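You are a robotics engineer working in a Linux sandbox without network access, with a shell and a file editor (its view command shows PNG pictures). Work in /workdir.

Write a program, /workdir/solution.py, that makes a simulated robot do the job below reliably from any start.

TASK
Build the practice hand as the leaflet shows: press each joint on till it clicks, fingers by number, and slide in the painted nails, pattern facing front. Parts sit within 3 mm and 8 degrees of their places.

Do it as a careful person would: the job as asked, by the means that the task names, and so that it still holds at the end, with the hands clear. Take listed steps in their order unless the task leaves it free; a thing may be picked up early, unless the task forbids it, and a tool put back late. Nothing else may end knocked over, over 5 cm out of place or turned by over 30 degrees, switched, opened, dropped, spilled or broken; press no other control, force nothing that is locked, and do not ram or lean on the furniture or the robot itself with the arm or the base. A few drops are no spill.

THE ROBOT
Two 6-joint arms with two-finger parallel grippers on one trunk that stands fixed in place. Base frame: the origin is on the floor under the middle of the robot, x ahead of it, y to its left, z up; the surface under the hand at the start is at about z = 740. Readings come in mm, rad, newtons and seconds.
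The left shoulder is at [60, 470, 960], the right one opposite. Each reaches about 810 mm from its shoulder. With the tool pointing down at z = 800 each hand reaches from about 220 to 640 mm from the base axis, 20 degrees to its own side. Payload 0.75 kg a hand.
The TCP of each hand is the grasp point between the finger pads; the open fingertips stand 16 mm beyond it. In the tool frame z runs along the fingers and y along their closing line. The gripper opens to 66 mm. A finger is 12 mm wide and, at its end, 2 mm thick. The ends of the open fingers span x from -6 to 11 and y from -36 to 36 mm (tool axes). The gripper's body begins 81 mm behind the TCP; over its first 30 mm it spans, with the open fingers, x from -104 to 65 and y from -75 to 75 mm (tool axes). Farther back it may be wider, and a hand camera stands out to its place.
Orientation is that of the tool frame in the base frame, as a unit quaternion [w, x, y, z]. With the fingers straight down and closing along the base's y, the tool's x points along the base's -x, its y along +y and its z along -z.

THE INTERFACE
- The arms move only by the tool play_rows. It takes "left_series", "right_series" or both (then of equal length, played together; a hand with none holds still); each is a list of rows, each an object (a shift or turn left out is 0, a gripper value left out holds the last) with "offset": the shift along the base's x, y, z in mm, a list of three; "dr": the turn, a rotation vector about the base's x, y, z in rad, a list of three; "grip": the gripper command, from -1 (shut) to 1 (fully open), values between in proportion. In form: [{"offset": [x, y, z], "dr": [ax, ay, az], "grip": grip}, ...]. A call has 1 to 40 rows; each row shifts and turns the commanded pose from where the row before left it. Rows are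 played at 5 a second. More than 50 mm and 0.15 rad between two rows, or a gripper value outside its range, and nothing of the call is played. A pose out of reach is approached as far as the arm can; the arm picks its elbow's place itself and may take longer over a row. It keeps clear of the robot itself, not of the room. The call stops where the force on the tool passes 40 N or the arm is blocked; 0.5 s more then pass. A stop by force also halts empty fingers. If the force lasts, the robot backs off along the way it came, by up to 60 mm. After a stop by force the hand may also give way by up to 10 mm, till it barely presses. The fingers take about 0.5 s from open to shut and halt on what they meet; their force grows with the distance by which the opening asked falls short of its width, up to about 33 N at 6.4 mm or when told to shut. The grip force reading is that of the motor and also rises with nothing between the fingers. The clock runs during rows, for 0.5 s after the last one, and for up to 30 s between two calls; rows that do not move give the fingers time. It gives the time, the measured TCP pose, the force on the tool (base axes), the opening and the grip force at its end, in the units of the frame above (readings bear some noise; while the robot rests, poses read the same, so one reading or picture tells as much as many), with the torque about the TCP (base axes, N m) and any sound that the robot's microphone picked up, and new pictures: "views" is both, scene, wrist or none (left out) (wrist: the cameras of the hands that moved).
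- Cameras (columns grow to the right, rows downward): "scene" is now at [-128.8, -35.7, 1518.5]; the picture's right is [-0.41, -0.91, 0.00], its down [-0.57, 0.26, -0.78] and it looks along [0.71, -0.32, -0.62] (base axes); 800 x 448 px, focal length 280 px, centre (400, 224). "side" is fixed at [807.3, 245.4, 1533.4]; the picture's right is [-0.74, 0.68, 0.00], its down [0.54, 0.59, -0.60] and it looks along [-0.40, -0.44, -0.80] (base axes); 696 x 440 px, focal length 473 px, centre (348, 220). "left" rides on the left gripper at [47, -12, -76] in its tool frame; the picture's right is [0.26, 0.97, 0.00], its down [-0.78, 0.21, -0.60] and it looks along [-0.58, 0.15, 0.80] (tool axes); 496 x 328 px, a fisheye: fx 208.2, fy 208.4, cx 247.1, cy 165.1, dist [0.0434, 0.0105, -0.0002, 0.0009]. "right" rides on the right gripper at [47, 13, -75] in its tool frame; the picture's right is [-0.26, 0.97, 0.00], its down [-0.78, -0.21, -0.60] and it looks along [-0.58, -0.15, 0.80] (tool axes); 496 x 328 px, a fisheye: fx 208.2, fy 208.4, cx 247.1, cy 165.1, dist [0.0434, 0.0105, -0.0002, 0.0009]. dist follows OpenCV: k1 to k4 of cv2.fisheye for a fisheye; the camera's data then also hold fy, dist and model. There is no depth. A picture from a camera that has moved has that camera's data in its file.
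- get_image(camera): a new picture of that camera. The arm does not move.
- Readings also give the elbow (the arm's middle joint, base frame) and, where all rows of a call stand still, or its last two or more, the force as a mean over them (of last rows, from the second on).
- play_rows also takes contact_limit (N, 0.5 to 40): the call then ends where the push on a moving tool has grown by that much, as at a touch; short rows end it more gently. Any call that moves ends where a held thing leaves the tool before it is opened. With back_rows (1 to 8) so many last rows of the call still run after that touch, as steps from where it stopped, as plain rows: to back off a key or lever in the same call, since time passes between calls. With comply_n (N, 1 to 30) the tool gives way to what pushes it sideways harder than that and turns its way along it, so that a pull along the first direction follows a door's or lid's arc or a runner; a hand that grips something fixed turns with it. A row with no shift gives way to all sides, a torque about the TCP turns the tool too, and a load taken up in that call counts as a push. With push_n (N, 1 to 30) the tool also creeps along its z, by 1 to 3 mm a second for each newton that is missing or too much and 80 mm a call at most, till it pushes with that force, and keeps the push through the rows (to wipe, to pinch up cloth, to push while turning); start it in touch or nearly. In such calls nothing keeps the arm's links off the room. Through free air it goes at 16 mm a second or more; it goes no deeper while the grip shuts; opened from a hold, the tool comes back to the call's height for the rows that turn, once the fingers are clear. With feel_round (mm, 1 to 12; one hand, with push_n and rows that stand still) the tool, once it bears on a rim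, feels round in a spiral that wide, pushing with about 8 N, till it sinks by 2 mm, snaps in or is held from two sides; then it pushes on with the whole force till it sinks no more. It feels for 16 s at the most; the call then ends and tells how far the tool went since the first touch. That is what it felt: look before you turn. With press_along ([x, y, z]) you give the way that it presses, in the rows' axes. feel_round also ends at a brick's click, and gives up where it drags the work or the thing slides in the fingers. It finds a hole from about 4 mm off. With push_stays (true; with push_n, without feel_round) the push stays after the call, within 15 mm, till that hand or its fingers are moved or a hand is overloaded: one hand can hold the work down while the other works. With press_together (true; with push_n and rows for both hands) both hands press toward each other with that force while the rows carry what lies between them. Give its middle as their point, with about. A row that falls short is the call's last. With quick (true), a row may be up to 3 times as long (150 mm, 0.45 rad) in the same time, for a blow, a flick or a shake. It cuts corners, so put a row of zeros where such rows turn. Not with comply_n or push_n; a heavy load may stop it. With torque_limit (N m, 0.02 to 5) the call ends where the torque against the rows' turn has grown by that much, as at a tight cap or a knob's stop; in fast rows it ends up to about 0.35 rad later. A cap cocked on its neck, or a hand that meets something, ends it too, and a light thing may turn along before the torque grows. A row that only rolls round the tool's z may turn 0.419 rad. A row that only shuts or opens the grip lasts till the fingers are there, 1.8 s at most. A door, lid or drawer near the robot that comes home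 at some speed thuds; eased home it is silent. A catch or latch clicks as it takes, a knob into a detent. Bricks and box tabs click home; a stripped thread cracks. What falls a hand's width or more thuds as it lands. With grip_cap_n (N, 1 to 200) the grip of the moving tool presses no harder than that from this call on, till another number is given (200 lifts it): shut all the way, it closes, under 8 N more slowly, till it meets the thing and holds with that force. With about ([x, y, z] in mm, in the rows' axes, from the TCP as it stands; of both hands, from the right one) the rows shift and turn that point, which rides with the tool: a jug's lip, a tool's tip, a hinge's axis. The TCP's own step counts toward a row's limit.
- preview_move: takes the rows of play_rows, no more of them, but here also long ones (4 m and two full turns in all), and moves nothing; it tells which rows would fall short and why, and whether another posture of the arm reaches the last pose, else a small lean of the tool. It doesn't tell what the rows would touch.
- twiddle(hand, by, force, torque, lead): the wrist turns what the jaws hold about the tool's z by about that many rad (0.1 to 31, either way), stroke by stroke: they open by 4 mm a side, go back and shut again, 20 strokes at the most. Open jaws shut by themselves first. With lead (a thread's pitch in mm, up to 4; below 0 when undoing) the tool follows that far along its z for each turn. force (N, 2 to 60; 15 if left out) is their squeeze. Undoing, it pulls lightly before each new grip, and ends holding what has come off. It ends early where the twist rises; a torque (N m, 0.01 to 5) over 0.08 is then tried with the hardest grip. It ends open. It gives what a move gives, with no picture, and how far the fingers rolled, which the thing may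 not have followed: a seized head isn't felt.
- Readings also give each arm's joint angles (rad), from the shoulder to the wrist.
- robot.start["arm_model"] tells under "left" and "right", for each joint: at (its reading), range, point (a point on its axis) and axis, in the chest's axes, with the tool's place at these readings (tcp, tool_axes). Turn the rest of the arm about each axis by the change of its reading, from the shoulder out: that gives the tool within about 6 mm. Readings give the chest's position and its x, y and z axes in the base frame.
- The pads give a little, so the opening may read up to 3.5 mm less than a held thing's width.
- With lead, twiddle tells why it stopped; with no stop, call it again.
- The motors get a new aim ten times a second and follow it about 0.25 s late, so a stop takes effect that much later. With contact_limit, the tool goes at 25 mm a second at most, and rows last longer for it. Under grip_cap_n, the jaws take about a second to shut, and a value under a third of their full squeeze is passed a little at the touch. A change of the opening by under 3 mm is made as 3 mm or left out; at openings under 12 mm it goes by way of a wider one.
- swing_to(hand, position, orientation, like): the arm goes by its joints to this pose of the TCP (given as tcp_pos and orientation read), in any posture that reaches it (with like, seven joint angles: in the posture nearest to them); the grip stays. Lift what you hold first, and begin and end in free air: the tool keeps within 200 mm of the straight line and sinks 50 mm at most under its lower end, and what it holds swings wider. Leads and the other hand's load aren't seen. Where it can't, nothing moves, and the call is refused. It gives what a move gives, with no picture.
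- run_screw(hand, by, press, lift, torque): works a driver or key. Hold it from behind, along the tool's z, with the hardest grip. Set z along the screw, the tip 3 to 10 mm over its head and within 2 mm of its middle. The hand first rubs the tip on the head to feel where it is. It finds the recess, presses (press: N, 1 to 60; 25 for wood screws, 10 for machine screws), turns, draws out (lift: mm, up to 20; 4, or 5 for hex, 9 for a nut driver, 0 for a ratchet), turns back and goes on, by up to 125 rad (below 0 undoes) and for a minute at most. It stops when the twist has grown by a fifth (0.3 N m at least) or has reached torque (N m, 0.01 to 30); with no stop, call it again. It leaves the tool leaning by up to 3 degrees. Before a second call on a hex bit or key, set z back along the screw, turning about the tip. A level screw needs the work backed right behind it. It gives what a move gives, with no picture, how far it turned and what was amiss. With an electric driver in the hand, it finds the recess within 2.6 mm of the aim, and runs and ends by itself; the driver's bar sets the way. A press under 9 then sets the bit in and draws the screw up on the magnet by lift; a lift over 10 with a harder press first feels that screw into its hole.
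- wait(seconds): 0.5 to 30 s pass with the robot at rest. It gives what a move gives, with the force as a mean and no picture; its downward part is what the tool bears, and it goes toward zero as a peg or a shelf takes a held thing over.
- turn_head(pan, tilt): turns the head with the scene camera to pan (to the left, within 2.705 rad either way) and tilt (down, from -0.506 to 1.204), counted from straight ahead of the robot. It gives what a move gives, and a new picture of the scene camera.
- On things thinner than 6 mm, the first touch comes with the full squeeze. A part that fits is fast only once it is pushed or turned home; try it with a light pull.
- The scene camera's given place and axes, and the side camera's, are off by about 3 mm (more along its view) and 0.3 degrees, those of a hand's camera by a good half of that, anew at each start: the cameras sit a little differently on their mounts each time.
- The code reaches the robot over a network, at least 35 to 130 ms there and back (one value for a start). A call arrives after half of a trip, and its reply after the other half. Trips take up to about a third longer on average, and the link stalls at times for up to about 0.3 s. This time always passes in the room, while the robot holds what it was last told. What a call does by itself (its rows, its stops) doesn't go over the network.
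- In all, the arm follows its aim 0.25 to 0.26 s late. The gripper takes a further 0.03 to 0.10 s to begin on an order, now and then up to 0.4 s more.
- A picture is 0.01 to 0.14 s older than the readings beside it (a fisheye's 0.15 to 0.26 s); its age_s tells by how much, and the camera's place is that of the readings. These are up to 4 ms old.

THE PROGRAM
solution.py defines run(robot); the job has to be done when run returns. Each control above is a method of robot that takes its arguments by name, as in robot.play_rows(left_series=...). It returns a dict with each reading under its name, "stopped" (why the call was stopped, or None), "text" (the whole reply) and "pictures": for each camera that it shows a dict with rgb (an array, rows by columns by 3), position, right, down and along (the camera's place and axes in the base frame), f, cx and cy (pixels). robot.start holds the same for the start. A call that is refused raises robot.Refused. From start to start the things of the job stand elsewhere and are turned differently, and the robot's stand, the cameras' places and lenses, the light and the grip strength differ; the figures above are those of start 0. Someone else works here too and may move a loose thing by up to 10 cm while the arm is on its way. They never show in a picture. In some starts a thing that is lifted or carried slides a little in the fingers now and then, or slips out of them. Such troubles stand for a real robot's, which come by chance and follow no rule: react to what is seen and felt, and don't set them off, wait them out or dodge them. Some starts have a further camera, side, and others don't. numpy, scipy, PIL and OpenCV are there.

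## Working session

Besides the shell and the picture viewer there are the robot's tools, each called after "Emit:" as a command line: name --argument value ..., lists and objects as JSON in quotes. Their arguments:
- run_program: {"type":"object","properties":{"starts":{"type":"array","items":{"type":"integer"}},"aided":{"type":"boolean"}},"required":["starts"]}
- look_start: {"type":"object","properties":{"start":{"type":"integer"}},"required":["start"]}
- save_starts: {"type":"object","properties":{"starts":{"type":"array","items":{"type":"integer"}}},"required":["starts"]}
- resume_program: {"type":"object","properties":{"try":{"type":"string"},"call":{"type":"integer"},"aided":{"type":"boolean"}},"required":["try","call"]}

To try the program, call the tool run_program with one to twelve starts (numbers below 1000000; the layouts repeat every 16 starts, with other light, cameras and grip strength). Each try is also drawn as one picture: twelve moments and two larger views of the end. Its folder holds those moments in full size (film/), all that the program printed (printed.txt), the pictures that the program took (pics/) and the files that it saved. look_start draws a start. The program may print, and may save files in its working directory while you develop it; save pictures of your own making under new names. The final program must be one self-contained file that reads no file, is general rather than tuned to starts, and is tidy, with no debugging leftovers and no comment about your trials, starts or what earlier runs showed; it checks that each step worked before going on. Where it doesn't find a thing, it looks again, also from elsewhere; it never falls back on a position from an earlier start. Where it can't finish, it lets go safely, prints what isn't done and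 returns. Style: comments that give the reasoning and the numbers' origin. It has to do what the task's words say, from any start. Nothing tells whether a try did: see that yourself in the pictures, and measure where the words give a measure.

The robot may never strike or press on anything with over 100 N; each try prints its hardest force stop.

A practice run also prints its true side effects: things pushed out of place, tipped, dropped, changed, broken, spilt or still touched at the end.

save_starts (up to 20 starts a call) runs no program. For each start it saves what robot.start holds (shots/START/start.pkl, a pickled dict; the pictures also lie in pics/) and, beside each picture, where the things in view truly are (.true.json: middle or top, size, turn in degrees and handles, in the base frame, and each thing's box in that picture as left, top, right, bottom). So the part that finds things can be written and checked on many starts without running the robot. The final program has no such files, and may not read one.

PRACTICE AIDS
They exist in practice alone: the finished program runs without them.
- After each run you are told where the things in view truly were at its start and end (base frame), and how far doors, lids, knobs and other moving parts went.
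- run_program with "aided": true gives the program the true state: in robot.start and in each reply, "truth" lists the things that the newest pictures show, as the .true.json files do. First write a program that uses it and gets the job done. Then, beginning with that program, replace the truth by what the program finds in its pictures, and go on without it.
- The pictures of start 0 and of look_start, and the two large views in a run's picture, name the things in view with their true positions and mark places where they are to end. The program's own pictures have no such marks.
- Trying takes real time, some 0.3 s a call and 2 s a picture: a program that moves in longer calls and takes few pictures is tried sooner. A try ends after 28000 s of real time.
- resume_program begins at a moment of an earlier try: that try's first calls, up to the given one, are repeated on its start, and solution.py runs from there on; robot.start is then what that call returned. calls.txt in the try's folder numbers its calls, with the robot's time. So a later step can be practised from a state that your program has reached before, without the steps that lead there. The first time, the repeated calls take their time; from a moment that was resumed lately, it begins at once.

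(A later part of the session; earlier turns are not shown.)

```bash
cd /workdir && cat src/h_*.py src/i_*.py
```

```text
# ---------------------------------------------------------------- what is on the bench

def note(*things):    # DEV
    print(' ', *[t if isinstance(t, str) else np.round(np.array(t) * ([1, 1, 1, 57.3, 57.3, 57.3] if np.size(t) == 6 else 1), 1) for t in things])    # DEV


def describe(M):    # DEV
    z = M[:3, 2]    # DEV
    return 'az%d t%d%s%s' % (np.degrees(np.arctan2(z[1], z[0])), np.degrees(np.arccos(np.clip(-z[2], -1, 1))) + .5, 'H' if M[2, 0] > 0.05 else '', 's' if abs(M[2, 1]) > .1 else '')    # DEV


FOUND = 0.55    # a thing is where it is thought to be if this share of its outline lies on edges


class Bench:
    """The arms, the kit and what else stands near it, as far as they have been seen."""

    def __init__(self, robot):
        self.robot = robot
        self.arms = [Arm(robot, hand) for hand in SIDE]
        self.board = Frame(np.eye(4), None, board_shapes())
        self.stand = Frame(np.eye(4), self.board, stand_shapes())
        self.parts = []
        self.missing = [Part('cuff'), Part('palm')] + [part for n in COLOUR for part in (
            Part('finger', n), Part('tip'), Part('nail', n))]
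        self.clutter = TABLE + 110    # till it has been seen, the table is taken to be as high as the palm
        self.board_found = False
        self.lay_floor()

    def lay_floor(self):
        """The heights of everything but the kit."""
        places = Relief.places()
        floor = np.maximum(ground(self.board, places), np.ravel(self.clutter))
        floor[places[:, X] < 175] = 893          # the robot's own platform
        floor[np.abs(places[:, Y]) > 590] = 1500    # the hands stay within the robot's width
        if self.board_found:
            # The leaflet leans back somewhere behind the board; there is room there only about the parts that were found.
            aside, behind, _ = apply(inv(self.board.pose), np.c_[places, floor]).T
            foot = 150.
            for x, y, _ in (apply(inv(self.board.pose), part.middle()) for part in self.parts):
                foot = np.maximum(foot, y + 24 - 0.15 * np.abs(aside - x))
            floor = np.maximum(floor, TABLE + 2.5 * (behind - foot))
        self.floor = floor.reshape(Relief.SIZE)

    def held(self, arm):
        return next((part for part in self.parts if part.parent is arm.tool), None)

    def loose(self):
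        return [part for part in self.parts if part.parent is None]

    def assembly(self):
        """The stand and what is fast on it; cuff and nails have too much play to tell its pose."""
        return [self.stand] + [part for part in self.parts if self.stand in part.chain() and part.kind not in ('cuff', 'nail')]

    def landmarks(self):
        return [self.board] + self.assembly()

    def other(self, arm):
        return self.arms[arm is self.arms[0]]

    def lose(self, part):
        part.attach(None)
        part.home, part.last_seen = None, part.middle()
        self.parts.remove(part)
        self.missing.append(part)

    def relief(self, without=(), arm=None, further=()):
        """All there is but for some parts; with one of the arms and further bodies if these are given."""
        bodies = [body for body in [self.board, self.stand] + self.parts if body not in without and self.board_found]
        return Relief(self.floor, [apply(body.world(), body.cloud(1.2)) for body in bodies + list(further)]
                      + ([arm_cloud(arm)] if arm else []))

    def view(self, arm):
        return View(arm.picture(), arm.camera, [self.board, self.stand] + self.parts + arm.jaws + self.other(arm).jaws)

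    def sight(self, view, casts):
        return Sight(view, [self.board, self.stand], [jaw for arm in self.arms for jaw in arm.jaws], casts)

    def stand_may_slide(self, mm):
        """The stand is round, so pictures tell little of its turn till the palm is on."""
        return sliding(mm, mm if self.assembly()[1:] else mm / 15)

    def fit_tool(self, arm, view, stand_within):
        known = len(arm.sightings)
        if known:
            free = {arm.tool: spread(6, 2) if known < 6 else spread(1.5, 0.5), self.stand: self.stand_may_slide(stand_within)}
            return Fit([view], self.landmarks(), free, *(((8, 5, 3, 2), 16) if known < 6 else ((6, 4, 3, 2), 0)))
        # Before its first picture the wrist may be some 4 degrees off, more than one fit can find.
        fits = []
        for roll, spin in ((0, 0), (1, 0), (-1, 0), (0, 1), (0, -1), (1, -1), (-1, 1)):
            arm.tool.pose = arm.pose_at(arm.q + [0, 0, 0, 0.07 * roll, 0, 0.07 * spin])
            fits.append((Fit([view], self.landmarks(), {arm.tool: spread(12, 4)}, (10, 6, 4, 2), 30), arm.tool.pose))
            if fits[-1][0].share() > 0.8:
                break
        fit, arm.tool.pose = max(fits, key=lambda pair: pair[0].hits.sum())
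        return fit

    def follow_stand(self, view):
        """Looks for a stand that has slid farther than a fit reaches; tells if it was found."""
        before, found = self.stand.pose, []
        for x, y in sorted(zip(*grid(*[np.arange(-100, 101, 25)] * 2)), key=lambda offset: norm(offset)):
            self.stand.pose = before @ shift(x, y)
            fit = Fit([view], self.assembly(), {self.stand: sliding(15, 10)}, (8, 5, 3, 2), 20)
            if fit.share() > FOUND and fit.hits.sum() > 40:
                found.append((fit.merit(), self.stand.pose))
                if fit.share() > 0.7:
                    break
        self.stand.pose = max(found, key=lambda pair: pair[0])[1] if found else before
        return bool(found)

    def look(self, arm, stand_within=0.5):
        """Takes a picture and fits the tool's pose to it, and that of the stand, which may have slid."""
        view, tool, stand = self.view(arm), arm.tool.pose, self.stand.pose
        fit = self.fit_tool(arm, view, stand_within)
        if len(arm.sightings) >= 6 and fit.hits[1:].sum() < 0.4 * fit.tried[1:].sum() - 15:
            arm.tool.pose, self.stand.pose = tool, stand
            note('stand?', fit.hits, fit.tried)    # DEV
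            fit = self.fit_tool(arm, view, 3 if self.follow_stand(view) else stand_within)
        self.seen(arm, view, fit, tool)    # DEV
        if fit.share() > 0.5:
            arm.learn(fit.information(arm.tool))
        else:
            arm.tool.pose = tool
        return view

    def locate(self, views, part, prior, search=0, turns=()):
        """Fits a part to views, also after each of some turns in its own axes; it stays as it was unless it is found."""
        before, home, fits = part.pose, part.home, []

        def attempt(pose, back):
            part.home = None if fits else home
            fit = fit_guess(views, part, pose, prior(pose), search=search)
            # The farther a guess has turned, the more clearly it has to be better.
            turned = min(1, norm(untwist(inv(before) @ part.pose)[3:]) / (np.pi / 2))
            fits.append((fit.merit() - turned * (10 + 0.2 * fit.tried.sum()) - 2 * bool(fits), fit, part.pose, back))
            return max(fits, key=lambda entry: entry[0])[1:]

        fit, pose, back = attempt(before, None)
        hidden = fit.tried.sum() < 25    # too little of it is in view to doubt it
        for some in () if hidden else turns:
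            fit, pose, back = attempt(before @ some, inv(some))
        if back is not None:    # that guess may only have had more luck in finding the place
            fit, pose, _ = attempt(pose @ back, None)
        found = fit.share() >= FOUND
        part.pose = pose    # DEV
        self.located(views, part, fits, fit, before)    # DEV
        part.pose = pose if found else before
        part.home = pose if found and home is not None and fit is not fits[0][1] else home
        return found or hidden

    def locate_resting(self, view, part, earlier=()):
        """Which way round the part is, is judged with earlier sights of it; where it is, by the view alone."""
        def prior(pose):
            if not part.round or holder_under(self.board, pose[:3, 3]) is not None:
                return leeway(pose, 2, 3 if part.round else 5, 0.4)
            return leeway(pose, 2, 8 if abs(pose[Z, Z]) < 0.7 else 20, 0.4)

        turns = part.lookalikes() if part.round else ()
        if earlier and turns:
            for sight in earlier:
                sight.bodies = sight.fixtures + self.parts
            self.locate([view, *earlier], part, prior, 12, turns)
        return self.locate([view], part, prior, 12, () if earlier else turns)

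    def locate_load(self, views, part, doubt=False):
        """Fits how the part lies in the jaws; it may have slid along them, swung between them or been set square."""
        if self.locate(views, part, part.in_jaws, 0, part.lookalikes() if doubt and part.round else ()):
            return True
        turns = list(turn(Y, rad([-45, -30, -15, 15, 30, 45])))
        if part.grasp['makeshift']:
            turns += list(turn(Z, rad([-45, -30, -15, 15, 30, 45])))
        pads = inv(part.pose) @ shift(PAD_MIDDLE, 0, 12 if part.grasp['makeshift'] else 8)
        return self.locate(views, part, lambda pose: spread((5, 0.5, 5), (4, 10, 6), pose), 24, pads @ turns @ inv(pads))

    def check_loose(self, sight):
        """Gives up the loose parts whose colour is missing where they should be in plain view."""
        for part in self.loose():
            if part.kind != 'nail':
                points = apply(part.world(), part.solids[0].cloud(8) * 0.6 + 0.4 * part.solids[0].middle)
                hues, _, weight = sight.sample(points)
                owner = sight.cast(unit(apply(inv(sight.frame.world()), points)), self.parts)[2]
                plain = (weight > 0.6) & (owner == self.parts.index(part))
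                if plain.mean() > 0.6 and shows(hues[plain], part.paint).mean() < 0.15:
                    note('gone', part.name, part.middle())    # DEV
                    self.lose(part)

    def seen(self, *a): pass    # DEV
    def located(self, *a): pass    # DEV
    def checkpoint(self, *a): pass    # DEV


# ---------------------------------------------------------------- moving about and searching

PARKED = np.array([0., -0.55, 2.1, 0., 1.4, 0.])    # folded, straight ahead of the shoulder
# Views of the board: a point of it, then azimuth, tilt and roll of the tool. They
# differ in every joint, so that they also calibrate the arms.
TOUR = {'right': ((120, -25, 0, 5, 0), (70, -15, 30, 25, 0), (250, -90, -45, -10, 0), (200, 0, 70, 20, 0),
                  (210, 105, -10, 5, 0), (150, 15, 0, 25, 0), (290, 0, -70, 10, 0), (150, -25, 0, 0, 150),
                  (10, -45, 0, 28, 0)),
        'left': ((-110, -25, 0, 8, 0), (-70, -15, 20, 25, 0), (-150, -25, -55, 10, 0), (-110, -25, 60, 25, 0),
                 (-50, 15, -10, 33, 0), (-130, -60, 0, 5, 140), (0, -15, 20, 38, 0))}
# The same for the table round the board.
OUTSKIRTS = {'right': ((40, -190, 0, -5, 0), (60, -170, 60, 10, 0), (200, -190, -30, -15, 0), (380, -100, -40, -10, 0),
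                       (350, -150, 20, -10, 0), (70, 110, 20, 30, 0), (130, 130, -10, 25, 0)),
             'left': ((-40, -190, 0, -5, 0), (-60, -170, 60, 10, 0), (-200, -190, -30, -15, 0), (-300, -60, -30, -5, 0),
                      (-70, 110, 20, 30, 0), (-170, 120, -10, 25, 0))}


def aimed(arm, point, distance, azimuth, tilt, roll=0):
    """Poses of the tool in which its camera has a point in the part of the picture that is free of the jaws."""
    sight = unit(np.array([-0.3, -0.12 * SIDE[arm.hand], 0.95]))
    camera = arm.mount[:3, 3] + np.multiply.outer(distance, sight)
    return shift(*point) @ leaning(azimuth, tilt, roll) @ shift(*-camera.T)


class Scout(Bench):
    """Moves the hands through free air and finds the kit with their cameras."""

    def go(self, arm, pose, at_least=0.):
        """Goes to over a pose, as near to it as is safe without a look."""
        held = self.held(arm)
        load = apply(held.pose, held.cloud(4)) if held else np.zeros((0, 3))
        up, across = way_to(arm, pose, self.relief([held], self.other(arm)), load, at_least)
        if held or arm.width > OPEN - 5:
            arm.follow(up + across)
        else:
            arm.follow(up)
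            arm.follow(across or [arm.q], opening=OPEN)

    def park(self, arm):
        """If the other hand is over this one, it has to go first; if both are caught, this one backs out."""
        for _ in range(3):
            for some in (arm, self.other(arm)):
                if np.abs(arm.q - PARKED).max() < 0.2:
                    return
                try:
                    self.go(some, some.pose_at(PARKED))
                except NoWay:
                    if some is not arm:
                        arm.glide(arm.tool.pose @ shift(z=-25))
        raise NoWay('the %s hand finds no way out' % arm.hand)

    def travel(self, arm, pose, at_least=0.):
        """The other arm first gets out of the way."""
        self.park(self.other(arm))
        self.go(arm, pose, at_least)

    def watch(self, arm, point):
        """Brings the other hand's camera to where it sees a point at right angles to this one's."""
        watcher = self.other(arm)
        azimuth, tilt, distance = grid(np.arange(-90, 91, 15), (10, 22, 35, 48, 60, 72), (140, 160, 185, 220, 260, 300))
        tools = aimed(watcher, point, distance, azimuth, tilt)
        sights = unit(point - apply_each(tools, watcher.mount[:3, 3]))
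        costs = (np.where(spare(watcher.joints_for(tools)) > 0, distance / 60, np.inf) + 2 * np.abs(sights[:, Z] + 0.1)
                 + 4 * (sights @ unit(point - arm.camera.world()[:3, 3])) ** 2)
        relief = self.relief(arm=arm)
        for k in np.argsort(costs)[:np.isfinite(costs).sum()]:
            if relief.gaps(tools[k:k + 1], np.vstack(hand_points(OPEN)), [22])[0, 0] > 14:
                note('watch', describe(tools[k]), distance[k])    # DEV
                return self.go(watcher, tools[k])
        raise Trouble('there is no place to watch from')

    def sight_of(self, arm, point, azimuth, tilt, roll=0, distance=230):
        """Looks at a point from about the given side, counted from the shoulder's; None if the hand can't."""
        side, ahead = SIDE[arm.hand], np.degrees(np.arctan2(*(point - shoulder(arm.hand))[1::-1]))
        aside, steeper, farther = grid(np.arange(-30, 31, 15), np.arange(-20, 41, 5), (0, -30, 40))
        tools = aimed(arm, point, distance + farther, ahead + side * azimuth + aside, tilt + steeper, side * roll)
        costs = np.abs(aside) / 15 + np.abs(steeper) / 7 + np.abs(farther) / 25
        clear = self.relief().gaps(tools, np.vstack(hand_points(OPEN, True)), [13])[0] > 15
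        costs[~clear | (spare(arm.joints_for(tools)) < 0.1)] = np.inf
        for k in np.argsort(costs)[:min(3, np.isfinite(costs).sum())]:
            try:
                self.travel(arm, tools[k])
            except NoWay:
                continue
            return self.sight(self.look(arm, 2), arm.casts)

    def tour(self, stops):
        sights = [self.sight_of(arm, apply(self.board.pose, (x, y, 0)), *angles)
                  for arm in self.arms for x, y, *angles in stops[arm.hand]]
        return [sight for sight in sights if sight]

    def circle(self, point):
        """Sights of the table round a point from four sides."""
        point = np.r_[point[:2], TABLE + 15]
        arms = sorted(self.arms, key=lambda arm: norm(point - shoulder(arm.hand)))
        second = arms[1] if norm(point - shoulder(arms[1].hand)) < 720 else arms[0]
        sights = [self.sight_of(arm, point, *angles) for arm, angles in (
            (arms[0], (-50, 5)), (arms[0], (0, 25)), (arms[0], (60, 15)), (second, (15, 5)))]
        return [sight for sight in sights if sight]

    def find_missing(self, sights):
        """Large parts first, as they may hide the others."""
        for sight in sights:
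            self.check_loose(sight)
        for kinds in (('cuff',), ('palm',), ('finger', 'tip')):
            wanted = [part for part in self.missing if part.kind in kinds]
            if wanted and sights:
                for part in Search(sights, self.board, self.stand, self.parts, wanted[0].paint).find(wanted):
                    note('found', part.name, part.middle(), 'lying' * int(part.lying()))    # DEV
                    self.missing.remove(part)
                    self.parts.append(part)
                    if part.last_seen is not None and norm(part.middle() - part.last_seen) > 15:
                        part.shunned = []
        self.lay_floor()

    def search(self):
        """Looks for the missing parts where they were last seen, then all over the board, then round it."""
        sights = []
        for part in list(self.missing):
            if part in self.missing and part.last_seen is not None:
                sights += self.circle(part.last_seen)
                self.find_missing(sights)
        for stops in (TOUR, OUTSKIRTS):
            if self.missing:
                sights += self.tour(stops)
                self.find_missing(sights)
        for part in self.missing:
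            part.last_seen = None

    def survey(self):
        """Finds the board with the head's camera, then the kit and the clutter with those of the hands."""
        for arm in self.arms:
            self.park(arm)
        for pan, tilt in ((-0.1, 0.75), (-0.4, 0.65), (0.2, 0.85)):
            picture = self.robot.turn_head(pan=pan, tilt=tilt)['pictures']['scene']
            view = View(picture, Frame(camera_pose(picture)), [self.board, self.stand])
            self.board_found = find_board(view, self.board, self.stand)
            if self.board_found:
                break
        else:
            raise Trouble('the board was not found')
        self.lay_floor()
        sights = self.tour(TOUR)
        if min(len(arm.sightings) for arm in self.arms) < 4:
            raise Trouble("the hands' cameras don't make out the board")
        for sight in sights:    # the first pictures gain from what later ones showed of the stand
            Fit([sight], [self.board, self.stand], {sight.frame: spread(1.5, 0.5)}, (4, 3, 2))
        for number, slot in zip(nails_in_rack(sights, self.board), RACK_SLOTS):
            nail = next(part for part in self.missing if part.name == 'nail %d' % number)
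            nail.pose = self.board.pose @ shift(*slot)
            self.missing.remove(nail)
            self.parts.append(nail)
        self.find_missing(sights)
        if self.missing:
            sights += self.tour(OUTSKIRTS)
            self.find_missing(sights)
        self.clutter = clutter([self.sight(view, [])] + sights, self.board, self.parts)
        self.lay_floor()
```

```bash
cd /workdir && cat src/j_*.py src/k_*.py
```

```text
# ---------------------------------------------------------------- taking and putting down

LOOKING_HEIGHT = 35.


class Joint:
    """A part's place in the hand: its seat on an earlier part, and how high over it it starts to slide on."""

    def __init__(self, kind, number, onto, seat, entry, final=True):
        self.kind, self.number, self.onto, self.seat, self.entry = kind, number, onto, seat, entry
        self.final = final    # rather than a place to stand a nail in meanwhile
        self.name = kind + (' %d' % number if number else '')
        self.snaps = kind not in ('cuff', 'nail')
        self.part = None    # once it is on
        self.misses = 0     # how often a part hasn't gone on though it looked in line

    def base(self):
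        return self.onto.part if isinstance(self.onto, Joint) else self.onto

    def world(self):
        return (self.base() or self.onto).world() @ self.seat

    def takes(self, part):
        return part.kind == self.kind and part.number in (0, self.number)


class Hands(Scout):
    """What the hands do with one part."""

    def holder(self, part):
        return next((arm for arm in self.arms if part.parent is arm.tool), None)

    def look_for(self, part, arm, earlier=()):
        """Makes sure that nothing near the hand has been moved; fits the part, if one is given, to the picture."""
        view, count = self.look(arm), len(self.parts)
        sight = self.sight(view, arm.casts)
        self.check_loose(sight)
        if part in self.parts and not self.locate_resting(view, part, earlier):
            self.lose(part)
        if len(self.parts) < count:
            raise Trouble('the %s is not where it was' % self.missing[-1].name)
        return sight

    def pick(self, part, plan):
        sights = []
        for _ in range(4):
            cost, arm, grasp = plan.first_grasp()
            if not np.isfinite(cost):
                raise Trouble('no grasp reaches the %s' % part.name)
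            planned = part.world() @ grasp['pose'][0]
            note(part.name, part.middle(), arm.hand, cost, describe(planned), grasp['pose'][0][:3, 3], 'makeshift' * int(grasp['makeshift'][0] > 0))    # DEV
            part.shunned.append(grasp['pose'][0])    # should it fail, the next try is another
            self.travel(arm, planned, LOOKING_HEIGHT)
            if arm.at((0, 0, 0))[Z] > planned[Z, 3] + LOOKING_HEIGHT + 25:
                self.look_for(None, arm)
                arm.glide(shift(z=LOOKING_HEIGHT + 10) @ planned, opening=grasp['opening'][0])
            sights.append(self.look_for(part, arm, sights))
            goal = part.world() @ grasp['pose'][0]
            before, now = (holding_cost(arm, pose[None] @ inv(grasp['pose']), grasp, plan.relief)[0, 0] for pose in (planned, goal))
            if now < before + 2.5 and norm(step_between(planned, goal)[3:]) < 0.5:
                break
            note('replan', before, now, step_between(planned, goal))    # DEV
            part.shunned.pop()
        else:
            raise Trouble('the %s looks different from every side' % part.name)
        if now < 1:
            arm.glide(shift(z=14) @ goal, opening=grasp['opening'][0])
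            arm.lower((0, 0, 0), goal[:3, 3], 1.5, (0.45, 0.6, 1))
        else:    # little room: the jaws come down in small steps
            arm.glide(shift(z=LOOKING_HEIGHT - 5) @ goal, opening=grasp['opening'][0])
            self.look_for(part, arm, sights)
            goal = part.world() @ grasp['pose'][0]
            arm.lower((0, 0, 0), goal[:3, 3], 1.5)
        arm.grip(0)
        note('gripped', arm.width, step_between(goal, arm.tool.pose), arm.force)    # DEV
        if not grips(arm, part, grasp):
            arm.grip(grasp['opening'][0])
            if part.kind != 'nail':
                self.lose(part)
            raise Trouble('the jaws missed the %s' % part.name)
        part.attach(arm.tool)
        part.grasp = grasp
        # The jaws bring the part to their middle and set it square to their pads.
        off = untwist(part.pose @ grasp['pose'][0]) * [1, 0, 1, 0, 1, 0]
        part.pose = part.home = twist(off) @ inv(grasp['pose'][0])
        arm.glide(shift(z=22) @ arm.tool.pose)
        self.locate_load([self.look(arm)], part, True)
        note('in hand', untwist(part.pose @ part.grasp['pose'][0]))    # DEV
        part.revise_grasp()

    def put_down(self, part, arm, place):
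        self.travel(arm, place @ inv(part.pose), 20)
        self.locate_load([self.look(arm)], part)
        goal = place @ inv(part.pose)
        arm.glide(shift(z=12) @ goal)
        arm.lower((0, 0, 0), goal[:3, 3] - UP, 5, (0.6, 1))
        note('put', step_between(place, part.world()), arm.force, 'at', apply(place, (0, 0, part.trunk / 2)), describe(goal), 'lying' * int(abs(place[2, 2]) < .7))    # DEV
        self.release(part, arm, place)

    def release(self, part, arm, pose, onto=None):
        part.parent, part.pose, part.home, part.shunned = onto, pose, pose if onto else None, []
        arm.grip(arm.width + JAW_ROOM + 3)
        arm.glide(shift(z=25) @ arm.tool.pose)



# ---------------------------------------------------------------- fitting a part

PUSHES = (6, 12, 18, 24, 29, 33, 37, 41, 48)    # N; the robot itself stops where its reading passes 40 N
# The tips look alike, but each has its catch at the height of its own finger: a shorter finger holds
# it up early, and on a longer one it never clicks. On its own, a push of 4 N stops it this high over its seat.
TIP_CATCH = 6.
PLAY = spread(0.3, (1, 1, 3.5))    # of a part on its peg
# What is tried after each miss, by the x, y (mm) and turn (degrees) that are hardest to see. A peg
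# draws a part in from 2 mm and 5 degrees off.
ROUND_TRIES = ((0, 0, 0), (0, 0, 0), (0, 0, 8), (0, 0, -8), (0, 0, 15), (0, 0, -15))
FLAT_TRIES = ((0, 0, 0), (0, 0, 0), (1.3, 0, 0), (-1.3, 0, 0), (0, 1.2, 0), (0, -1.2, 0))


class Fitting:
    """Puts the part that an arm holds onto its joint, while the other hand watches."""

    def __init__(self, hands, part, arm, joint):
        self.hands, self.part, self.arm, self.joint = hands, part, arm, joint
        # The height over the seat down to which nothing can touch.
        self.free = joint.entry
        if part.kind == 'tip':
            self.free = max(self.free, max(FINGER_LENGTH.values()) - FINGER_LENGTH[joint.number] + TIP_CATCH + 2)

    def clicked(self):
        return any(arm.clicked for arm in self.hands.arms)

    def foot(self):
        """The part's foot in the axes of the tool."""
        return self.part.pose[:3, 3]

    def place(self):
        """The part's foot in the axes of its seat."""
        return apply(inv(self.joint.world()), self.arm.at(self.foot()))

    def over(self, height):
        """The part's pose so high over its seat; a nail keeps in front of its bed till it has passed the tip's crown."""
        tries = ROUND_TRIES if self.part.round else FLAT_TRIES
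        x, y, spin = tries[self.joint.misses % len(tries)]
        y -= 1.5 * (self.part.kind == 'nail' and height > self.joint.entry + 4)
        return self.joint.world() @ shift(x, y, height) @ turn(Z, rad(spin))

    def miss(self, height):
        return step_between(self.part.world(), self.over(height))

    def pads(self):
        """The point of the part's axis that lies between the pads, in the axes of the tool."""
        return apply(self.part.pose, (0, 0, apply(inv(self.part.pose), (PAD_MIDDLE, 0, 8))[Z]))

    def look(self, doubt=False):
        """Fits the held part and all that is built to the pictures of both hands."""
        hands, part, arm, watcher = self.hands, self.part, self.arm, self.hands.other(self.arm)
        views = [hands.look(watcher, 2), hands.view(arm)]
        free = {arm.tool: spread(1, 0.3), watcher.tool: spread(0.7, 0.25), hands.stand: hands.stand_may_slide(0.5),
                **dict.fromkeys(hands.assembly()[1:], PLAY)}
        before = arm.tool.pose    # DEV
        Fit(views, hands.landmarks(), free, (6, 4, 3))
        if not hands.locate_load(views, part, doubt):
            raise Trouble('the %s is not in the jaws as it was' % part.name)
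        fit = Fit(views, hands.landmarks() + [part], {**free, part: part.in_jaws(part.pose)}, (3, 2))
        arm.believe()
        part.revise_grasp()
        hands.seen(arm, views, fit, before)    # DEV

    def hover(self, doubt):
        """Holds the part upright and turned the right way, well clear of the joint."""
        height = self.free + 16
        for attempt in range(4):
            if attempt or not doubt:
                self.arm.glide(self.over(height) @ inv(self.part.pose))
            self.look(doubt and not attempt)
            miss = self.miss(height)
            note('miss', miss)    # DEV
            if norm(miss[:3]) > 15 or norm(miss[3:]) > rad(25):
                raise Trouble('the %s lies askew in the jaws' % self.part.name)
            if norm(miss[:3]) < 6 and norm(miss[3:]) < rad(2 + attempt / 2):
                break

    def sink(self, height, step):
        """Lets the part down the joint's axis, mending its sideways miss; tells if it got so low.

        It gives up once the aim has gained 9 mm on the tool, which is a push of 4 to 5 N.
        """
        owed = 0
        while self.place()[Z] > height + 1 and owed < 9 and not self.clicked():
            was = self.place()[Z]
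            if not owed and was > self.joint.entry:
                self.arm.brace()
            down = np.clip(was - height, 2, step)
            self.arm.nudge(self.over(was - down)[:3, 3] - self.arm.at(self.foot()), self.foot())
            owed = max(0, owed + down - (was - self.place()[Z]))
            note('to', was - down, self.place(), self.arm.force, 'owed', owed)    # DEV
        return owed < 9

    def engage(self):
        """Brings the part down till it has begun to slide on; tells if it did, rather than being another finger's tip."""
        part, arm, entry = self.part, self.arm, self.joint.entry
        self.hands.travel(arm, self.over(self.free + 16) @ inv(part.pose))
        self.hands.look(arm, 2)
        arm.glide(self.over(self.free + 16) @ inv(part.pose))
        self.hands.watch(arm, self.over(entry + 6)[:3, 3])
        for attempt in range(5):
            self.hover(not attempt)
            arm.lower(self.foot(), self.over(self.free + 5.5)[:3, 3], 1.2)
            arm.brace()
            if self.sink(entry + 5.5, 3):
                self.look()
                miss = self.miss(entry + 5.5)
                note('check', miss)    # DEV
                if norm(miss[:2]) > 3.5 or norm(miss[3:]) > rad(4.5):
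                    continue
                # The chamfers draw it in from 2 mm off; the rest is mended on the way.
                if self.sink(entry + 1.5, 2) and self.sink(entry - 2.5, 2):
                    return True
            if self.clicked():
                return True
            self.look()
            aside, height = norm(self.place()[:2]), self.place()[Z]
            note('held up', self.place(), self.miss(height))    # DEV
            if height < entry - 1.5:
                return True
            arm.ease(self.pads())
            if part.kind == 'tip' and (height > entry + 3 or attempt and height > entry + 0.7 and aside < 1.5):
                length = FINGER_LENGTH[self.joint.number] + height - TIP_CATCH
                part.made_for = min(FINGER_LENGTH, key=lambda n: abs(FINGER_LENGTH[n] - length))
                break
            self.joint.misses += 1
        arm.glide(shift(z=15) @ arm.tool.pose)
        if part.kind != 'tip':
            raise Trouble('the %s does not line up' % part.name)
        return False

    def push(self, forces):
        """Pushes harder and harder till the part clicks or, if it has no catch, is down; then once more to seat it."""
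        arm, snaps = self.arm, self.joint.snaps
        # The push has to point into the stand's foot, or the stand tips over its rim.
        middle = self.hands.stand.world()[:3, 3]
        outward = (arm.at(self.pads()) - middle) * [1, 1, 0]
        way = unit(middle + outward * min(1, 28 / (norm(outward) + 1e-9)) - arm.at(self.pads())) if snaps else -UP
        start = arm.at(self.foot())
        try:
            for force in forces:
                strayed = (arm.at(self.foot()) - start) * [1, 1, 0]
                if self.clicked() or not snaps and self.place()[Z] < 2 or norm(strayed) > 8:
                    break
                arm.bear(self.pads(), force * way - snaps * strayed)    # 1 N a mm against tipping and sliding
                note('bear', force, self.place(), arm.force, self.miss(0)[3:] * 57.3)    # DEV
            for _ in range(3):
                was = self.place()[Z]
                if was > 1 or not snaps:
                    arm.bear(self.pads(), (14 if snaps else 3) * way)
                    note('seat', self.place(), arm.force)    # DEV
                if was - self.place()[Z] < 1:
                    break
            arm.ease(self.pads())
        except Stopped:
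            pass    # at its force limit the robot backs off by itself

    def press(self):
        """Slides the part the rest of the way and presses it home; tells if it is on."""
        snaps, nail = self.joint.snaps, self.part.kind == 'nail'
        for attempt in range(2 if snaps else 4):
            if attempt:    # once more, set straight
                self.look()
                note('again', self.miss(0))    # DEV
                self.arm.glide(self.over(max(self.place()[Z], 1) + 1) @ inv(self.part.pose))
                self.arm.brace()
            self.sink(0, 4 if nail else 7)
            # One swift push gets a little further before the robot stops it.
            self.push(((12, 24, 52) if attempt else PUSHES) if snaps else (3, 5, 7) if nail else (3, 6, 9))
            if self.clicked() if snaps else self.place()[Z] < 2.5:
                return True
        self.joint.misses = max(self.joint.misses + 1, 2)
        return False

    def carry_out(self):
        """Tells if the part is on, rather than being another finger's tip."""
        part, joint = self.part, self.joint
        for arm in self.hands.arms:
            arm.clicked = False
        part.grasp['pressing'] += 2    # should this fail time and again, another grasp comes out cheaper
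        if not self.engage():
            part.refused.append(joint.number)
            joint.misses = 0
            note('REFUSED', part.made_for)    # DEV
            return False
        if not self.press():
            raise Trouble('the %s did not go home' % part.name)
        note('on', joint.name, untwist(inv(joint.world()) @ part.world()), 'click' * self.clicked(), 'meanwhile' * (not joint.final))    # DEV
        if joint.final:
            joint.part = part
            self.hands.release(part, self.arm, joint.seat, joint.base())
        else:
            self.hands.release(part, self.arm, joint.world())
        self.hands.look(self.hands.other(self.arm), 3)
        return True


# ---------------------------------------------------------------- the job

# Places on the bare table between the robot and the board where a part may be put down, best first.
SPOTS = [(x, y) for y in (-60, -160, 40, -260, 140, -360) for x in (390, 345)]


class Job(Hands):
    def __init__(self, robot):
        super().__init__(robot)
        # The leaflet's steps in their order. Seats and entries are measured on the parts.
        cuff = Joint('cuff', 0, self.stand, shift(z=18), 42)
        palm = Joint('palm', 0, self.stand, shift(z=40), 20)
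        fingers = {n: Joint('finger', n, palm, shift(*PALM_SEAT[n]), PEG_HEIGHT) for n in COLOUR}
        # The tips go on from the lowest to the highest, so that none is in the jaws' way.
        rising = sorted(COLOUR, key=lambda n: PALM_SEAT[n][Z] + FINGER_LENGTH[n])
        tips = {n: Joint('tip', n, fingers[n], shift(z=FINGER_LENGTH[n]), PEG_HEIGHT) for n in rising}
        # Only the right hand reaches the rack, and the farther pockets are at the end of its reach.
        # So a nail may change hands in a nearer one, and the nearest is filled last.
        nails = [Joint('nail', n, tips[n], POCKET, 10) for n in (1, 2, 4, 3, 5)]
        self.joints = [cuff, palm, *fingers.values(), *tips.values(), *nails]
        self.stations = [Joint('nail', n, tips[n], POCKET, 10, False) for n in COLOUR] + [
            Joint('nail', 0, self.board, shift(*slot) @ turn(Z, half), 10, False) for slot in RACK_SLOTS for half in (0, np.pi)]

    def plan(self, part, joint, due=True):
        relief = self.relief([part])
        if part.kind == 'nail':
            taken = [joint.world()] + [other.world() for other in self.parts if other.kind == 'nail' and other is not part]
            rests = np.array([station.world() for station in self.stations if station.base() and all(
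                norm((station.world() - pose)[:3, 3]) > 12 for pose in taken)])
        else:
            spots = shift(*np.transpose(SPOTS), TABLE)
            spots = spots[relief.gaps(spots, UP[None], [40])[0] > 0][:6]
            rests = np.reshape([spot @ turn(Z, yaw) @ rest for spot in spots for yaw in rad(AROUND)
                                for rest in part.rests()[:3 if part.round else 1]], (-1, 4, 4))
            rests = rests[relief.gaps(rests, part.cloud(8), [15])[0] > -2]
        return Plan(self.arms, part, joint.world(), rests, relief, due)

    def joint_for(self, part):
        """Where a part belongs; for a tip that hasn't been felt yet, the last finger."""
        joints = [joint for joint in self.joints if joint.takes(part) and not joint.part]
        return next((joint for joint in joints if joint.number == part.made_for), joints[-1])

    def likeliest(self, joint):
        """The loose part for a joint; the tips' holders are in the order of the fingers."""
        def doubts(part):
            off = norm((apply(self.board.pose, HOLDERS[5:]) - part.middle())[:, :2], axis=1)
            number = part.made_for or (off.argmin() + 1) * (off.min() < 4)
            return (part.refused.count(joint.number), number not in (0, joint.number), number != joint.number,
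                    off[joint.number - 1])

        return min(filter(joint.takes, self.loose()), key=doubts, default=None)

    def carry(self, part, joint, due=True):
        """Takes a part to its joint, by way of the table if it needs another grasp; unless it is due, only so far."""
        for _ in range(5):
            plan = self.plan(part, joint, due)
            if not self.holder(part):
                self.pick(part, plan)
            arm = self.holder(part)
            place = plan.destination(arm, part.grasp)
            if place is None:
                raise Trouble('there is no place for the %s' % part.name)
            if place is plan.seat:
                if Fitting(self, part, arm, joint).carry_out():
                    return
                return self.carry(part, self.joint_for(part), False)
            if part.kind == 'nail':
                Fitting(self, part, arm, min(self.stations, key=lambda station: norm(station.world() - place))).carry_out()
            else:
                self.put_down(part, arm, place)
            if not due:
                return

    def free(self, part):
        """Moves aside the neighbour that keeps the jaws from a part, if there is one."""
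        cost = tightness(self.arms, part, self.relief([part]))
        for other in sorted(self.loose(), key=lambda other: norm(other.middle() - part.middle())):
            if cost > 4 and other is not part and other.kind != 'nail' and norm(other.middle() - part.middle()) < 130:
                eased = tightness(self.arms, part, self.relief([part, other]))
                if eased + tightness(self.arms, other, self.relief([other])) < cost - 2:
                    note('blocker', other.name, cost, eased)    # DEV
                    return self.carry(other, self.joint_for(other), False)

    def fetch_early(self):
        """Puts in front the parts that the hand would have grown over by the time they are due."""
        for part in self.loose():
            if part.round and norm((part.middle() - self.stand.world()[:3, 3])[:2]) < 170 and not part.fetched:
                earlier = self.joints[:self.joints.index(self.joint_for(part))]
                built = [Frame(joint.world(), None, shapes_of(joint.kind, joint.number)) for joint in earlier]
                gone = [other for other in self.loose() if any(joint.takes(other) for joint in earlier)]
                later = tightness(self.arms, part, self.relief([part] + gone, further=built))
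                if later > 2.5 and tightness(self.arms, part, self.relief([part] + gone)) < later - 1:
                    note('early', part.name, later)    # DEV
                    self.free(part)
                    self.carry(part, self.joint_for(part), False)
                    part.fetched = True

    def advance(self, joint):
        """One try at putting on the next part."""
        held = [part for part in self.parts if self.holder(part)]
        for part in held:
            due = joint.takes(part) and part.made_for in (0, joint.number)
            self.carry(part, joint if due else self.joint_for(part), due)
        if held:
            return
        if any(part.last_seen is not None for part in self.missing) or not any(map(joint.takes, self.loose())):
            self.search()
        if joint.kind in ('cuff', 'finger'):
            self.fetch_early()
        part = self.likeliest(joint)
        if not part:
            raise Trouble('the %s was not found' % joint.name)
        self.free(part)
        self.carry(part, joint)

    def recover(self):
        """After trouble: whatever has left the jaws is missing, and the arms find out anew where they are."""
        for arm in self.arms:
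            part = self.held(arm)
            arm.grip(0) if part else arm.play(STILL)
            if part and not grips(arm, part, part.grasp):
                self.lose(part)

    def build(self):
        for joint in self.joints:
            for _ in range(12):
                if joint.part:
                    break
                self.checkpoint(joint)    # DEV
                try:
                    self.advance(joint)
                except Trouble as trouble:
                    print('%s: %s' % (joint.name, trouble))
                    note('TROUBLE', str(trouble))    # DEV
                    self.recover()
            if not joint.part:
                raise Trouble('the %s could not be put on' % joint.name)

    def finish(self):
        for arm in self.arms:
            self.park(arm)
        undone = [joint.name for joint in self.joints if not joint.part]
        print('Not done: ' + ', '.join(undone) if undone else 'The hand is built.')


def run(robot):
    job = Job(robot)
    try:
        job.survey()
        job.build()
    except Trouble as trouble:
        print('Giving up:', trouble)
    job.finish()
```

```bash
cd /workdir && cat dev/rig.py dev/x43.py dev/t60.py; ls runs/046_start24 | head -20; tail -5 runs/046_start24/calls.txt | cut -c1-200
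```

```text
from dbg import *
import sol,traceback
KIND={'cuff':'cuff','palm':'palm','fingertip':'tip','finger':'finger','thumb':'finger','nail':'nail'}
def fmt(t):
    if isinstance(t,str): return t
    return str(np.round(np.array(t,float)*([1,1,1,57.3,57.3,57.3] if np.size(t)==6 else 1),1))
def log(*things):
    with open('notes.txt','a') as f: f.write('[%d] '%R[0].n+' '.join(fmt(t) for t in things if not (isinstance(t,str) and not t))+'\n')
R=[None];sol.note=log
class Quiet(Spy):
    def __getattr__(s,k):
        if k.startswith('__'): raise AttributeError(k)
        def f(**kw):
            r=getattr(s._r,k)(**kw);s.n+=1
            ex=[l[:170] for l in r['text'].split('\n') if l and not l.startswith(('left_','right_','time_s','chest','head','left joints','right joints','truth','stops so far','pictures','taken'))]
            if ex or r.get('stopped'): log('TEXT',str(ex),str(r.get('stopped'))[:40])
            if r.get('truth'): s.truth=r['truth']
            with open('calls.pkl','ab') as g: pickle.dump((s.n,k,kw,{a:b for a,b in r.items() if a not in('pictures','text')}),g)
            return r
        return f
def bname(s,b): return getattr(b,'name','board' if b is s.board else 'stand' if b is s.stand else 'jaw%d'%(1 if b.solids[0].middle[1]>0 else -1))
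class Rig(Job):
    def view(s,arm):
        v=super().view(arm);v.file='pics/%03d_%s.png'%(s.robot.n,arm.hand);return v
    def trace(s,tag,V,fitted):
        with open('trace.pkl','ab') as f:
            pickle.dump((s.robot.n,tag,[(getattr(v,'file',None),v.frame.world(),[(bname(s,b),b.world(),b in fitted) for b in v.bodies]) for v in V]),f)
    def seen(s,arm,view,fit,before):
        V=view if isinstance(view,list) else [view];s.trace('look',V,fit.bodies)
        log('   look',arm.hand[0],' '.join('%s %d/%d'%(bname(s,b).replace(' ','')[:7],h,t) for b,h,t in zip(fit.bodies,fit.hits,fit.tried) if t>5),step_between(before,arm.tool.pose),'stand',untwist(s.stand.pose)[[0,1,5]]*[1,1,57.3])
    def located(s,views,part,fits,fit,before):
        s.trace('locate',views,[part])
        log('   locate',part.name,'%d/%d'%(fit.hits.sum(),fit.tried.sum()),'' if fit.share()>=FOUND else 'FAILED',untwist(inv(before)@part.pose),str([int(f[0]) for f in fits]) if fits[1:] else '')
    def checkpoint(s,joint):
        r=s.robot;s.call=r.n;log('=====',joint.name,'t=%d'%s.arms[0].reply['time_s'])
        bodies=s.parts+s.missing;G=[p.grasps for p in bodies];f=s.floor
        for a in s.arms+[s]: a.robot=None
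        for p in bodies: p.grasps=None;p.clouds={}
        s.floor=None;s.board.clouds={};s.stand.clouds={}
        pickle.dump(s,open('s%04d.pkl'%r.n,'wb'));s.floor=f
        for a in s.arms+[s]: a.robot=r
        for p,g in zip(bodies,G): p.grasps=g
def told(s,spot,J): log('   spot',spot,', '.join('%s %d %.2f'%(p.name,m,sh) for m,sh,M,p in J[:3]))
Search.told=told
def load_state(path):
    s=pickle.load(open('/workdir/runs/'+path,'rb'))
    for p in s.parts+s.missing:
        q=Part(p.kind,p.number);p.grasps,p.shapes,p.solids,p.length=q.grasps,q.shapes,q.solids,q.length
        for k,v in vars(q).items(): vars(p).setdefault(k,v)
        if vars(p).pop('fixed',False): p.home=p.pose
    for j in s.joints+s.stations: vars(j).setdefault('misses',0)
    for a in s.arms:
        for f in [a.tool,a.camera]+a.jaws+[s.board,s.stand]: vars(f).setdefault('home',None)
    s.lay_floor();return s
def resume(robot,path):
    robot=R[0]=Quiet(robot);s=load_state(path);robot.n=s.call
    for a in s.arms+[s]: a.robot=robot
    for a in s.arms: a.take(robot.start)
    return s
def go(robot,path=None,until=None,most=4):
    t=time.time()
    if path: job=resume(robot,path)
    else: R[0]=Quiet(robot);job=Rig(R[0])
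    class Done(Exception): pass
    cp=Rig.checkpoint;count={}
    def checkpoint(s,j):
        cp(s,j);count[j.name]=count.get(j.name,0)+1
        if j.name==until or count[j.name]>most: raise Done
    Rig.checkpoint=checkpoint
    try:
        if not path: job.survey()
        job.build();job.finish()
    except Done: print('stopped early')
    except Exception: print(traceback.format_exc()[-900:])
    print('calls',R[0].n,'real %d s'%(time.time()-t),'cpu %d'%time.process_time())
from rig import *
def experiment(robot,path):
    job=resume(robot,path)
    try:
        joint=job.stations[7];nails=[p for p in job.parts if p.kind=='nail'];drops=[]
        for nail,(x,y,z,tilt) in zip(nails,((400,-230,770,40),(400,-80,775,-40),(520,-245,790,50),(330,-170,800,10),(410,-320,780,-30))):
            plan=job.plan(nail,joint);job.pick(nail,plan);arm=job.holder(nail)
            job.travel(arm,shift(x,y,z)@turn(Z,rad(-90))@turn(X,rad(tilt))@inv(nail.pose));arm.glide(shift(x,y,z)@turn(Z,rad(-90))@turn(X,rad(tilt))@inv(nail.pose))
            arm.grip(30);job.lose(nail);drops.append(nail.last_seen);log('dropped',nail.name)
        for p in drops: job.circle(p)
        job.checkpoint(joint)
    except Exception: print(traceback.format_exc()[-900:])
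from off import *
run='046_start24';C=stream(run+'/calls.pkl');T={}
for n,k,kw,r in C[-20:]:
    for t in r.get('truth') or []:
        if t['name'].endswith('nail'): T[tuple(t['centre'])]=t
if __name__=='__main__':
    for t in T.values(): print({k:v for k,v in t.items() if k!='box'})
    S=sights(run,90,120);I=[]
    for c in T:
        c=np.array(c);best=sorted((s for s in S if s.sample(c[None]+3*UP)[2][0]>0),key=lambda s:norm(s.frame.pose[:3,3]-c))[:4]
        for s in best:
            u=s.pixels(c[None])[0];z=int(32*208/norm(s.frame.pose[:3,3]-c));I.append(cv2.resize(draw(s,[],4,(u[0]-z,u[1]-z,u[0]+z,u[1]+z)),(260,260)))
    mont([I[4*i+j] for j in range(3) for i in range(len(T))],'v/a.png',len(T))
calls.pkl
calls.txt
film
film.png
notes.txt
pics
printed.txt
s0146.pkl
solution.py
trace.pkl
142 332.3 s play_rows
143 335.8 s play_rows
144 336.6 s play_rows
145 339.7 s play_rows
146 340.5 s play_rows
```

```bash
cd /workdir && cat dev/off.py dev/tr.py dev/fin.py dev/n.sh; ls runs; grep -il "slip\|left the" runs/*/printed.txt | head -20
```

```text
"""offline access to a run's traces"""
from rig import *
class N: n=0
import collections;CASTS=collections.defaultdict(list)
R[0]=N;sol.note=lambda *a:print(*[fmt(t) for t in a]);Search.told=lambda s,spot,J:print('   spot',spot,', '.join('%s %d %.2f'%(p.name,m,sh) for m,sh,M,p in J[:3]))
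def stream(path):
    out=[]
    with open('/workdir/runs/'+path,'rb') as f:
        while True:
            try: out.append(pickle.load(f))
            except EOFError: return out
def body(name,M):
    if name[:3]=='jaw': b=Frame(M,None,jaw_shapes(int(name[3:])))
    elif name in('board','stand'): b=Frame(M,None,{'board':board_shapes,'stand':stand_shapes}[name]())
    else:
        k=name.split();b=Part(k[0],int(k[1]) if k[1:] else 0);b.pose=M
    b.name=name;return b
def views(run,entry):
    B=[body(n,M) for n,M,f in entry[2][0][2]];fitted=[b for b,(n,M,f) in zip(B,entry[2][0][2]) if f]
    V=[]
    for file,cam,_ in entry[2]:
        v=View(pic_file('/workdir/runs/%s/%s'%(run,picname(run,file))),Frame(cam),B);v.file=file;V.append(v)
    return V,fitted
@functools.lru_cache(None)
def picmap(run):
    C=[n for n,k,kw,r in stream(run+'/calls.pkl') if kw.get('views') or k in('turn_head','get_image')]
    F=sorted((f for f in os.listdir('/workdir/runs/%s/pics'%run) if f.endswith('.png') and f[:4]!='000_'),key=lambda f:int(f.split('_')[0]))
    return dict(zip(C[::-1],F[::-1])) if len(C)<=len(F) else dict(zip(C,F))
def picname(run,file): return 'pics/'+picmap(run)[int(file.split('/')[1].split('_')[0])]
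def sights(run,a,b):
    S=[]
    for e in stream(run+'/trace.pkl'):
        if a<=e[0]<=b and e[1]=='look' and len(e[2])==1:
            (v,),_=views(run,e);S.append(Sight(v,v.bodies[:2],v.bodies[-4:],CASTS[v.file[-6:]]));S[-1].file=v.file
    return S
def show(run,calls,out='/workdir/v/a.png',tag=None,scale=2,cols=2,zoom=None,name=None):
    I=[]
    for e in stream(run+'/trace.pkl'):
        if e[0] in calls and tag in(None,e[1]):
            V,F=views(run,e)
            for v in V:
                if zoom:
                    near=lambda b:norm(b.pose[:3,3]-v.bodies[-4+2*('left' in V[-1].file)*0].pose[:3,3]);C=[b for b in v.bodies if b.name==name] or F[-1:];b=max(C,key=lambda b:b.pose[2,3]);u=v.pixels(apply(b.pose,[(0,0,8)]))[0];im=draw(v,F,scale,(u[0]-zoom,u[1]-zoom,u[0]+zoom,u[1]+zoom),2.)
                else: im=draw(v,F,scale)
                cv2.putText(im,'%d %s'%(e[0],e[1]),(2,12),0,.45,(0,255,255),1);I.append(im)
    mont(I,out,cols)
if __name__=='__main__':
    import argparse
    p=argparse.ArgumentParser();p.add_argument('run');p.add_argument('calls',type=int,nargs='+');p.add_argument('-t');p.add_argument('-n');p.add_argument('-s',type=float,default=1.5);p.add_argument('-c',type=int,default=2);p.add_argument('-z',type=int)
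    a=p.parse_args();show(a.run,a.calls,tag=a.t,scale=a.s,cols=a.c,zoom=a.z,name=a.n)
"""true state per call: tr.py run a b name[,name] [hand]"""
from off import *
run,a,b,names=sys.argv[1],int(sys.argv[2]),int(sys.argv[3]),sys.argv[4].split(',');last=None
for n,k,kw,r in stream(run+'/calls.pkl'):
    h=next((h for h in SIDE if h+'_series' in kw),None)
    if a<=n<=b and h and r.get('truth') and h==(sys.argv[5:] or [h])[0]:
        p=np.array(r[h+'_tcp_pos']);out=[]
        for name in names:
            T=[t for t in r['truth'] if t['name'].endswith(name)]
            if T: t=min(T,key=lambda t:norm(t['centre']-p));out.append('%s %d,%d,%d y%d t%d'%(name,*t['centre'],t['yaw'],t['tilt']))
        if out!=last: print(n,h[0],'%.1f,%.1f,%.1f'%tuple(p),'w%.1f'%r[h+'_gripper_width'],' | '.join(out))
        last=out
"""last true poses of the kit in the stand's axes: fin.py run [call]"""
from off import *
def final(run,upto=1e9):
    last=[]
    for n,k,kw,r in stream(run+'/calls.pkl'):
        if n>upto: break
        for t in r.get('truth') or []:
            last=[u for u in last if not(u['name']==t['name'] and u['size']==t['size'] and (norm(np.subtract(u['centre'],t['centre']))<12 or t['name'].split()[-1] not in('fingertip','nail')))]+[dict(t,n=n)]
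    return last
if __name__=='__main__':
    L=final(sys.argv[1],*map(int,sys.argv[2:]))
    for t in sorted(L,key=lambda t:(t['name'],-t['centre'][1])):
        if t['n']>max(u['n'] for u in L)-30: print(t['name'],t['centre'],t['yaw'],t['tilt'],t['n'])
#!/bin/bash
# n.sh run from to [all]
awk -v a=$2 -v b=$3 -F'[][]' '$2>=a && $2<=b' /workdir/runs/$1/notes.txt | { if [ -z "$4" ]; then grep -v "^\[[0-9]*\]    \(look\|spot\|locate\)" ; else cat; fi; } | sed 's/  */ /g; s/\[ /[/g; s/ \]/]/g' | cut -c1-190
002_start1
003_start4
004_start4
005_start4
005_start9
006_start4
007_start4
008_start4
009_start4
010_start4
011_start4
012_start4
013_start4
014_start4
014_start9
015_start4
016_start4
017_start4
018_start4
018_start9
019_start9
020_start4
021_start4
022_start4
023_start4
024_start4
025_start4
026_start4
027_start4
028_start4
029_start4
030_start4
031_start4
032_start4
033_start4
034_start4
035_start4
036_start14
036_start2
036_start6
036_start7
037_start3
037_start4
038_start3
038_start4
039_start17
039_start20
040_start20
041_start17
041_start20
042_start17
043_start20
044_start20
045_start23
045_start24
046_start24
runs/013_start4/printed.txt
runs/044_start20/printed.txt
runs/045_start24/printed.txt
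```

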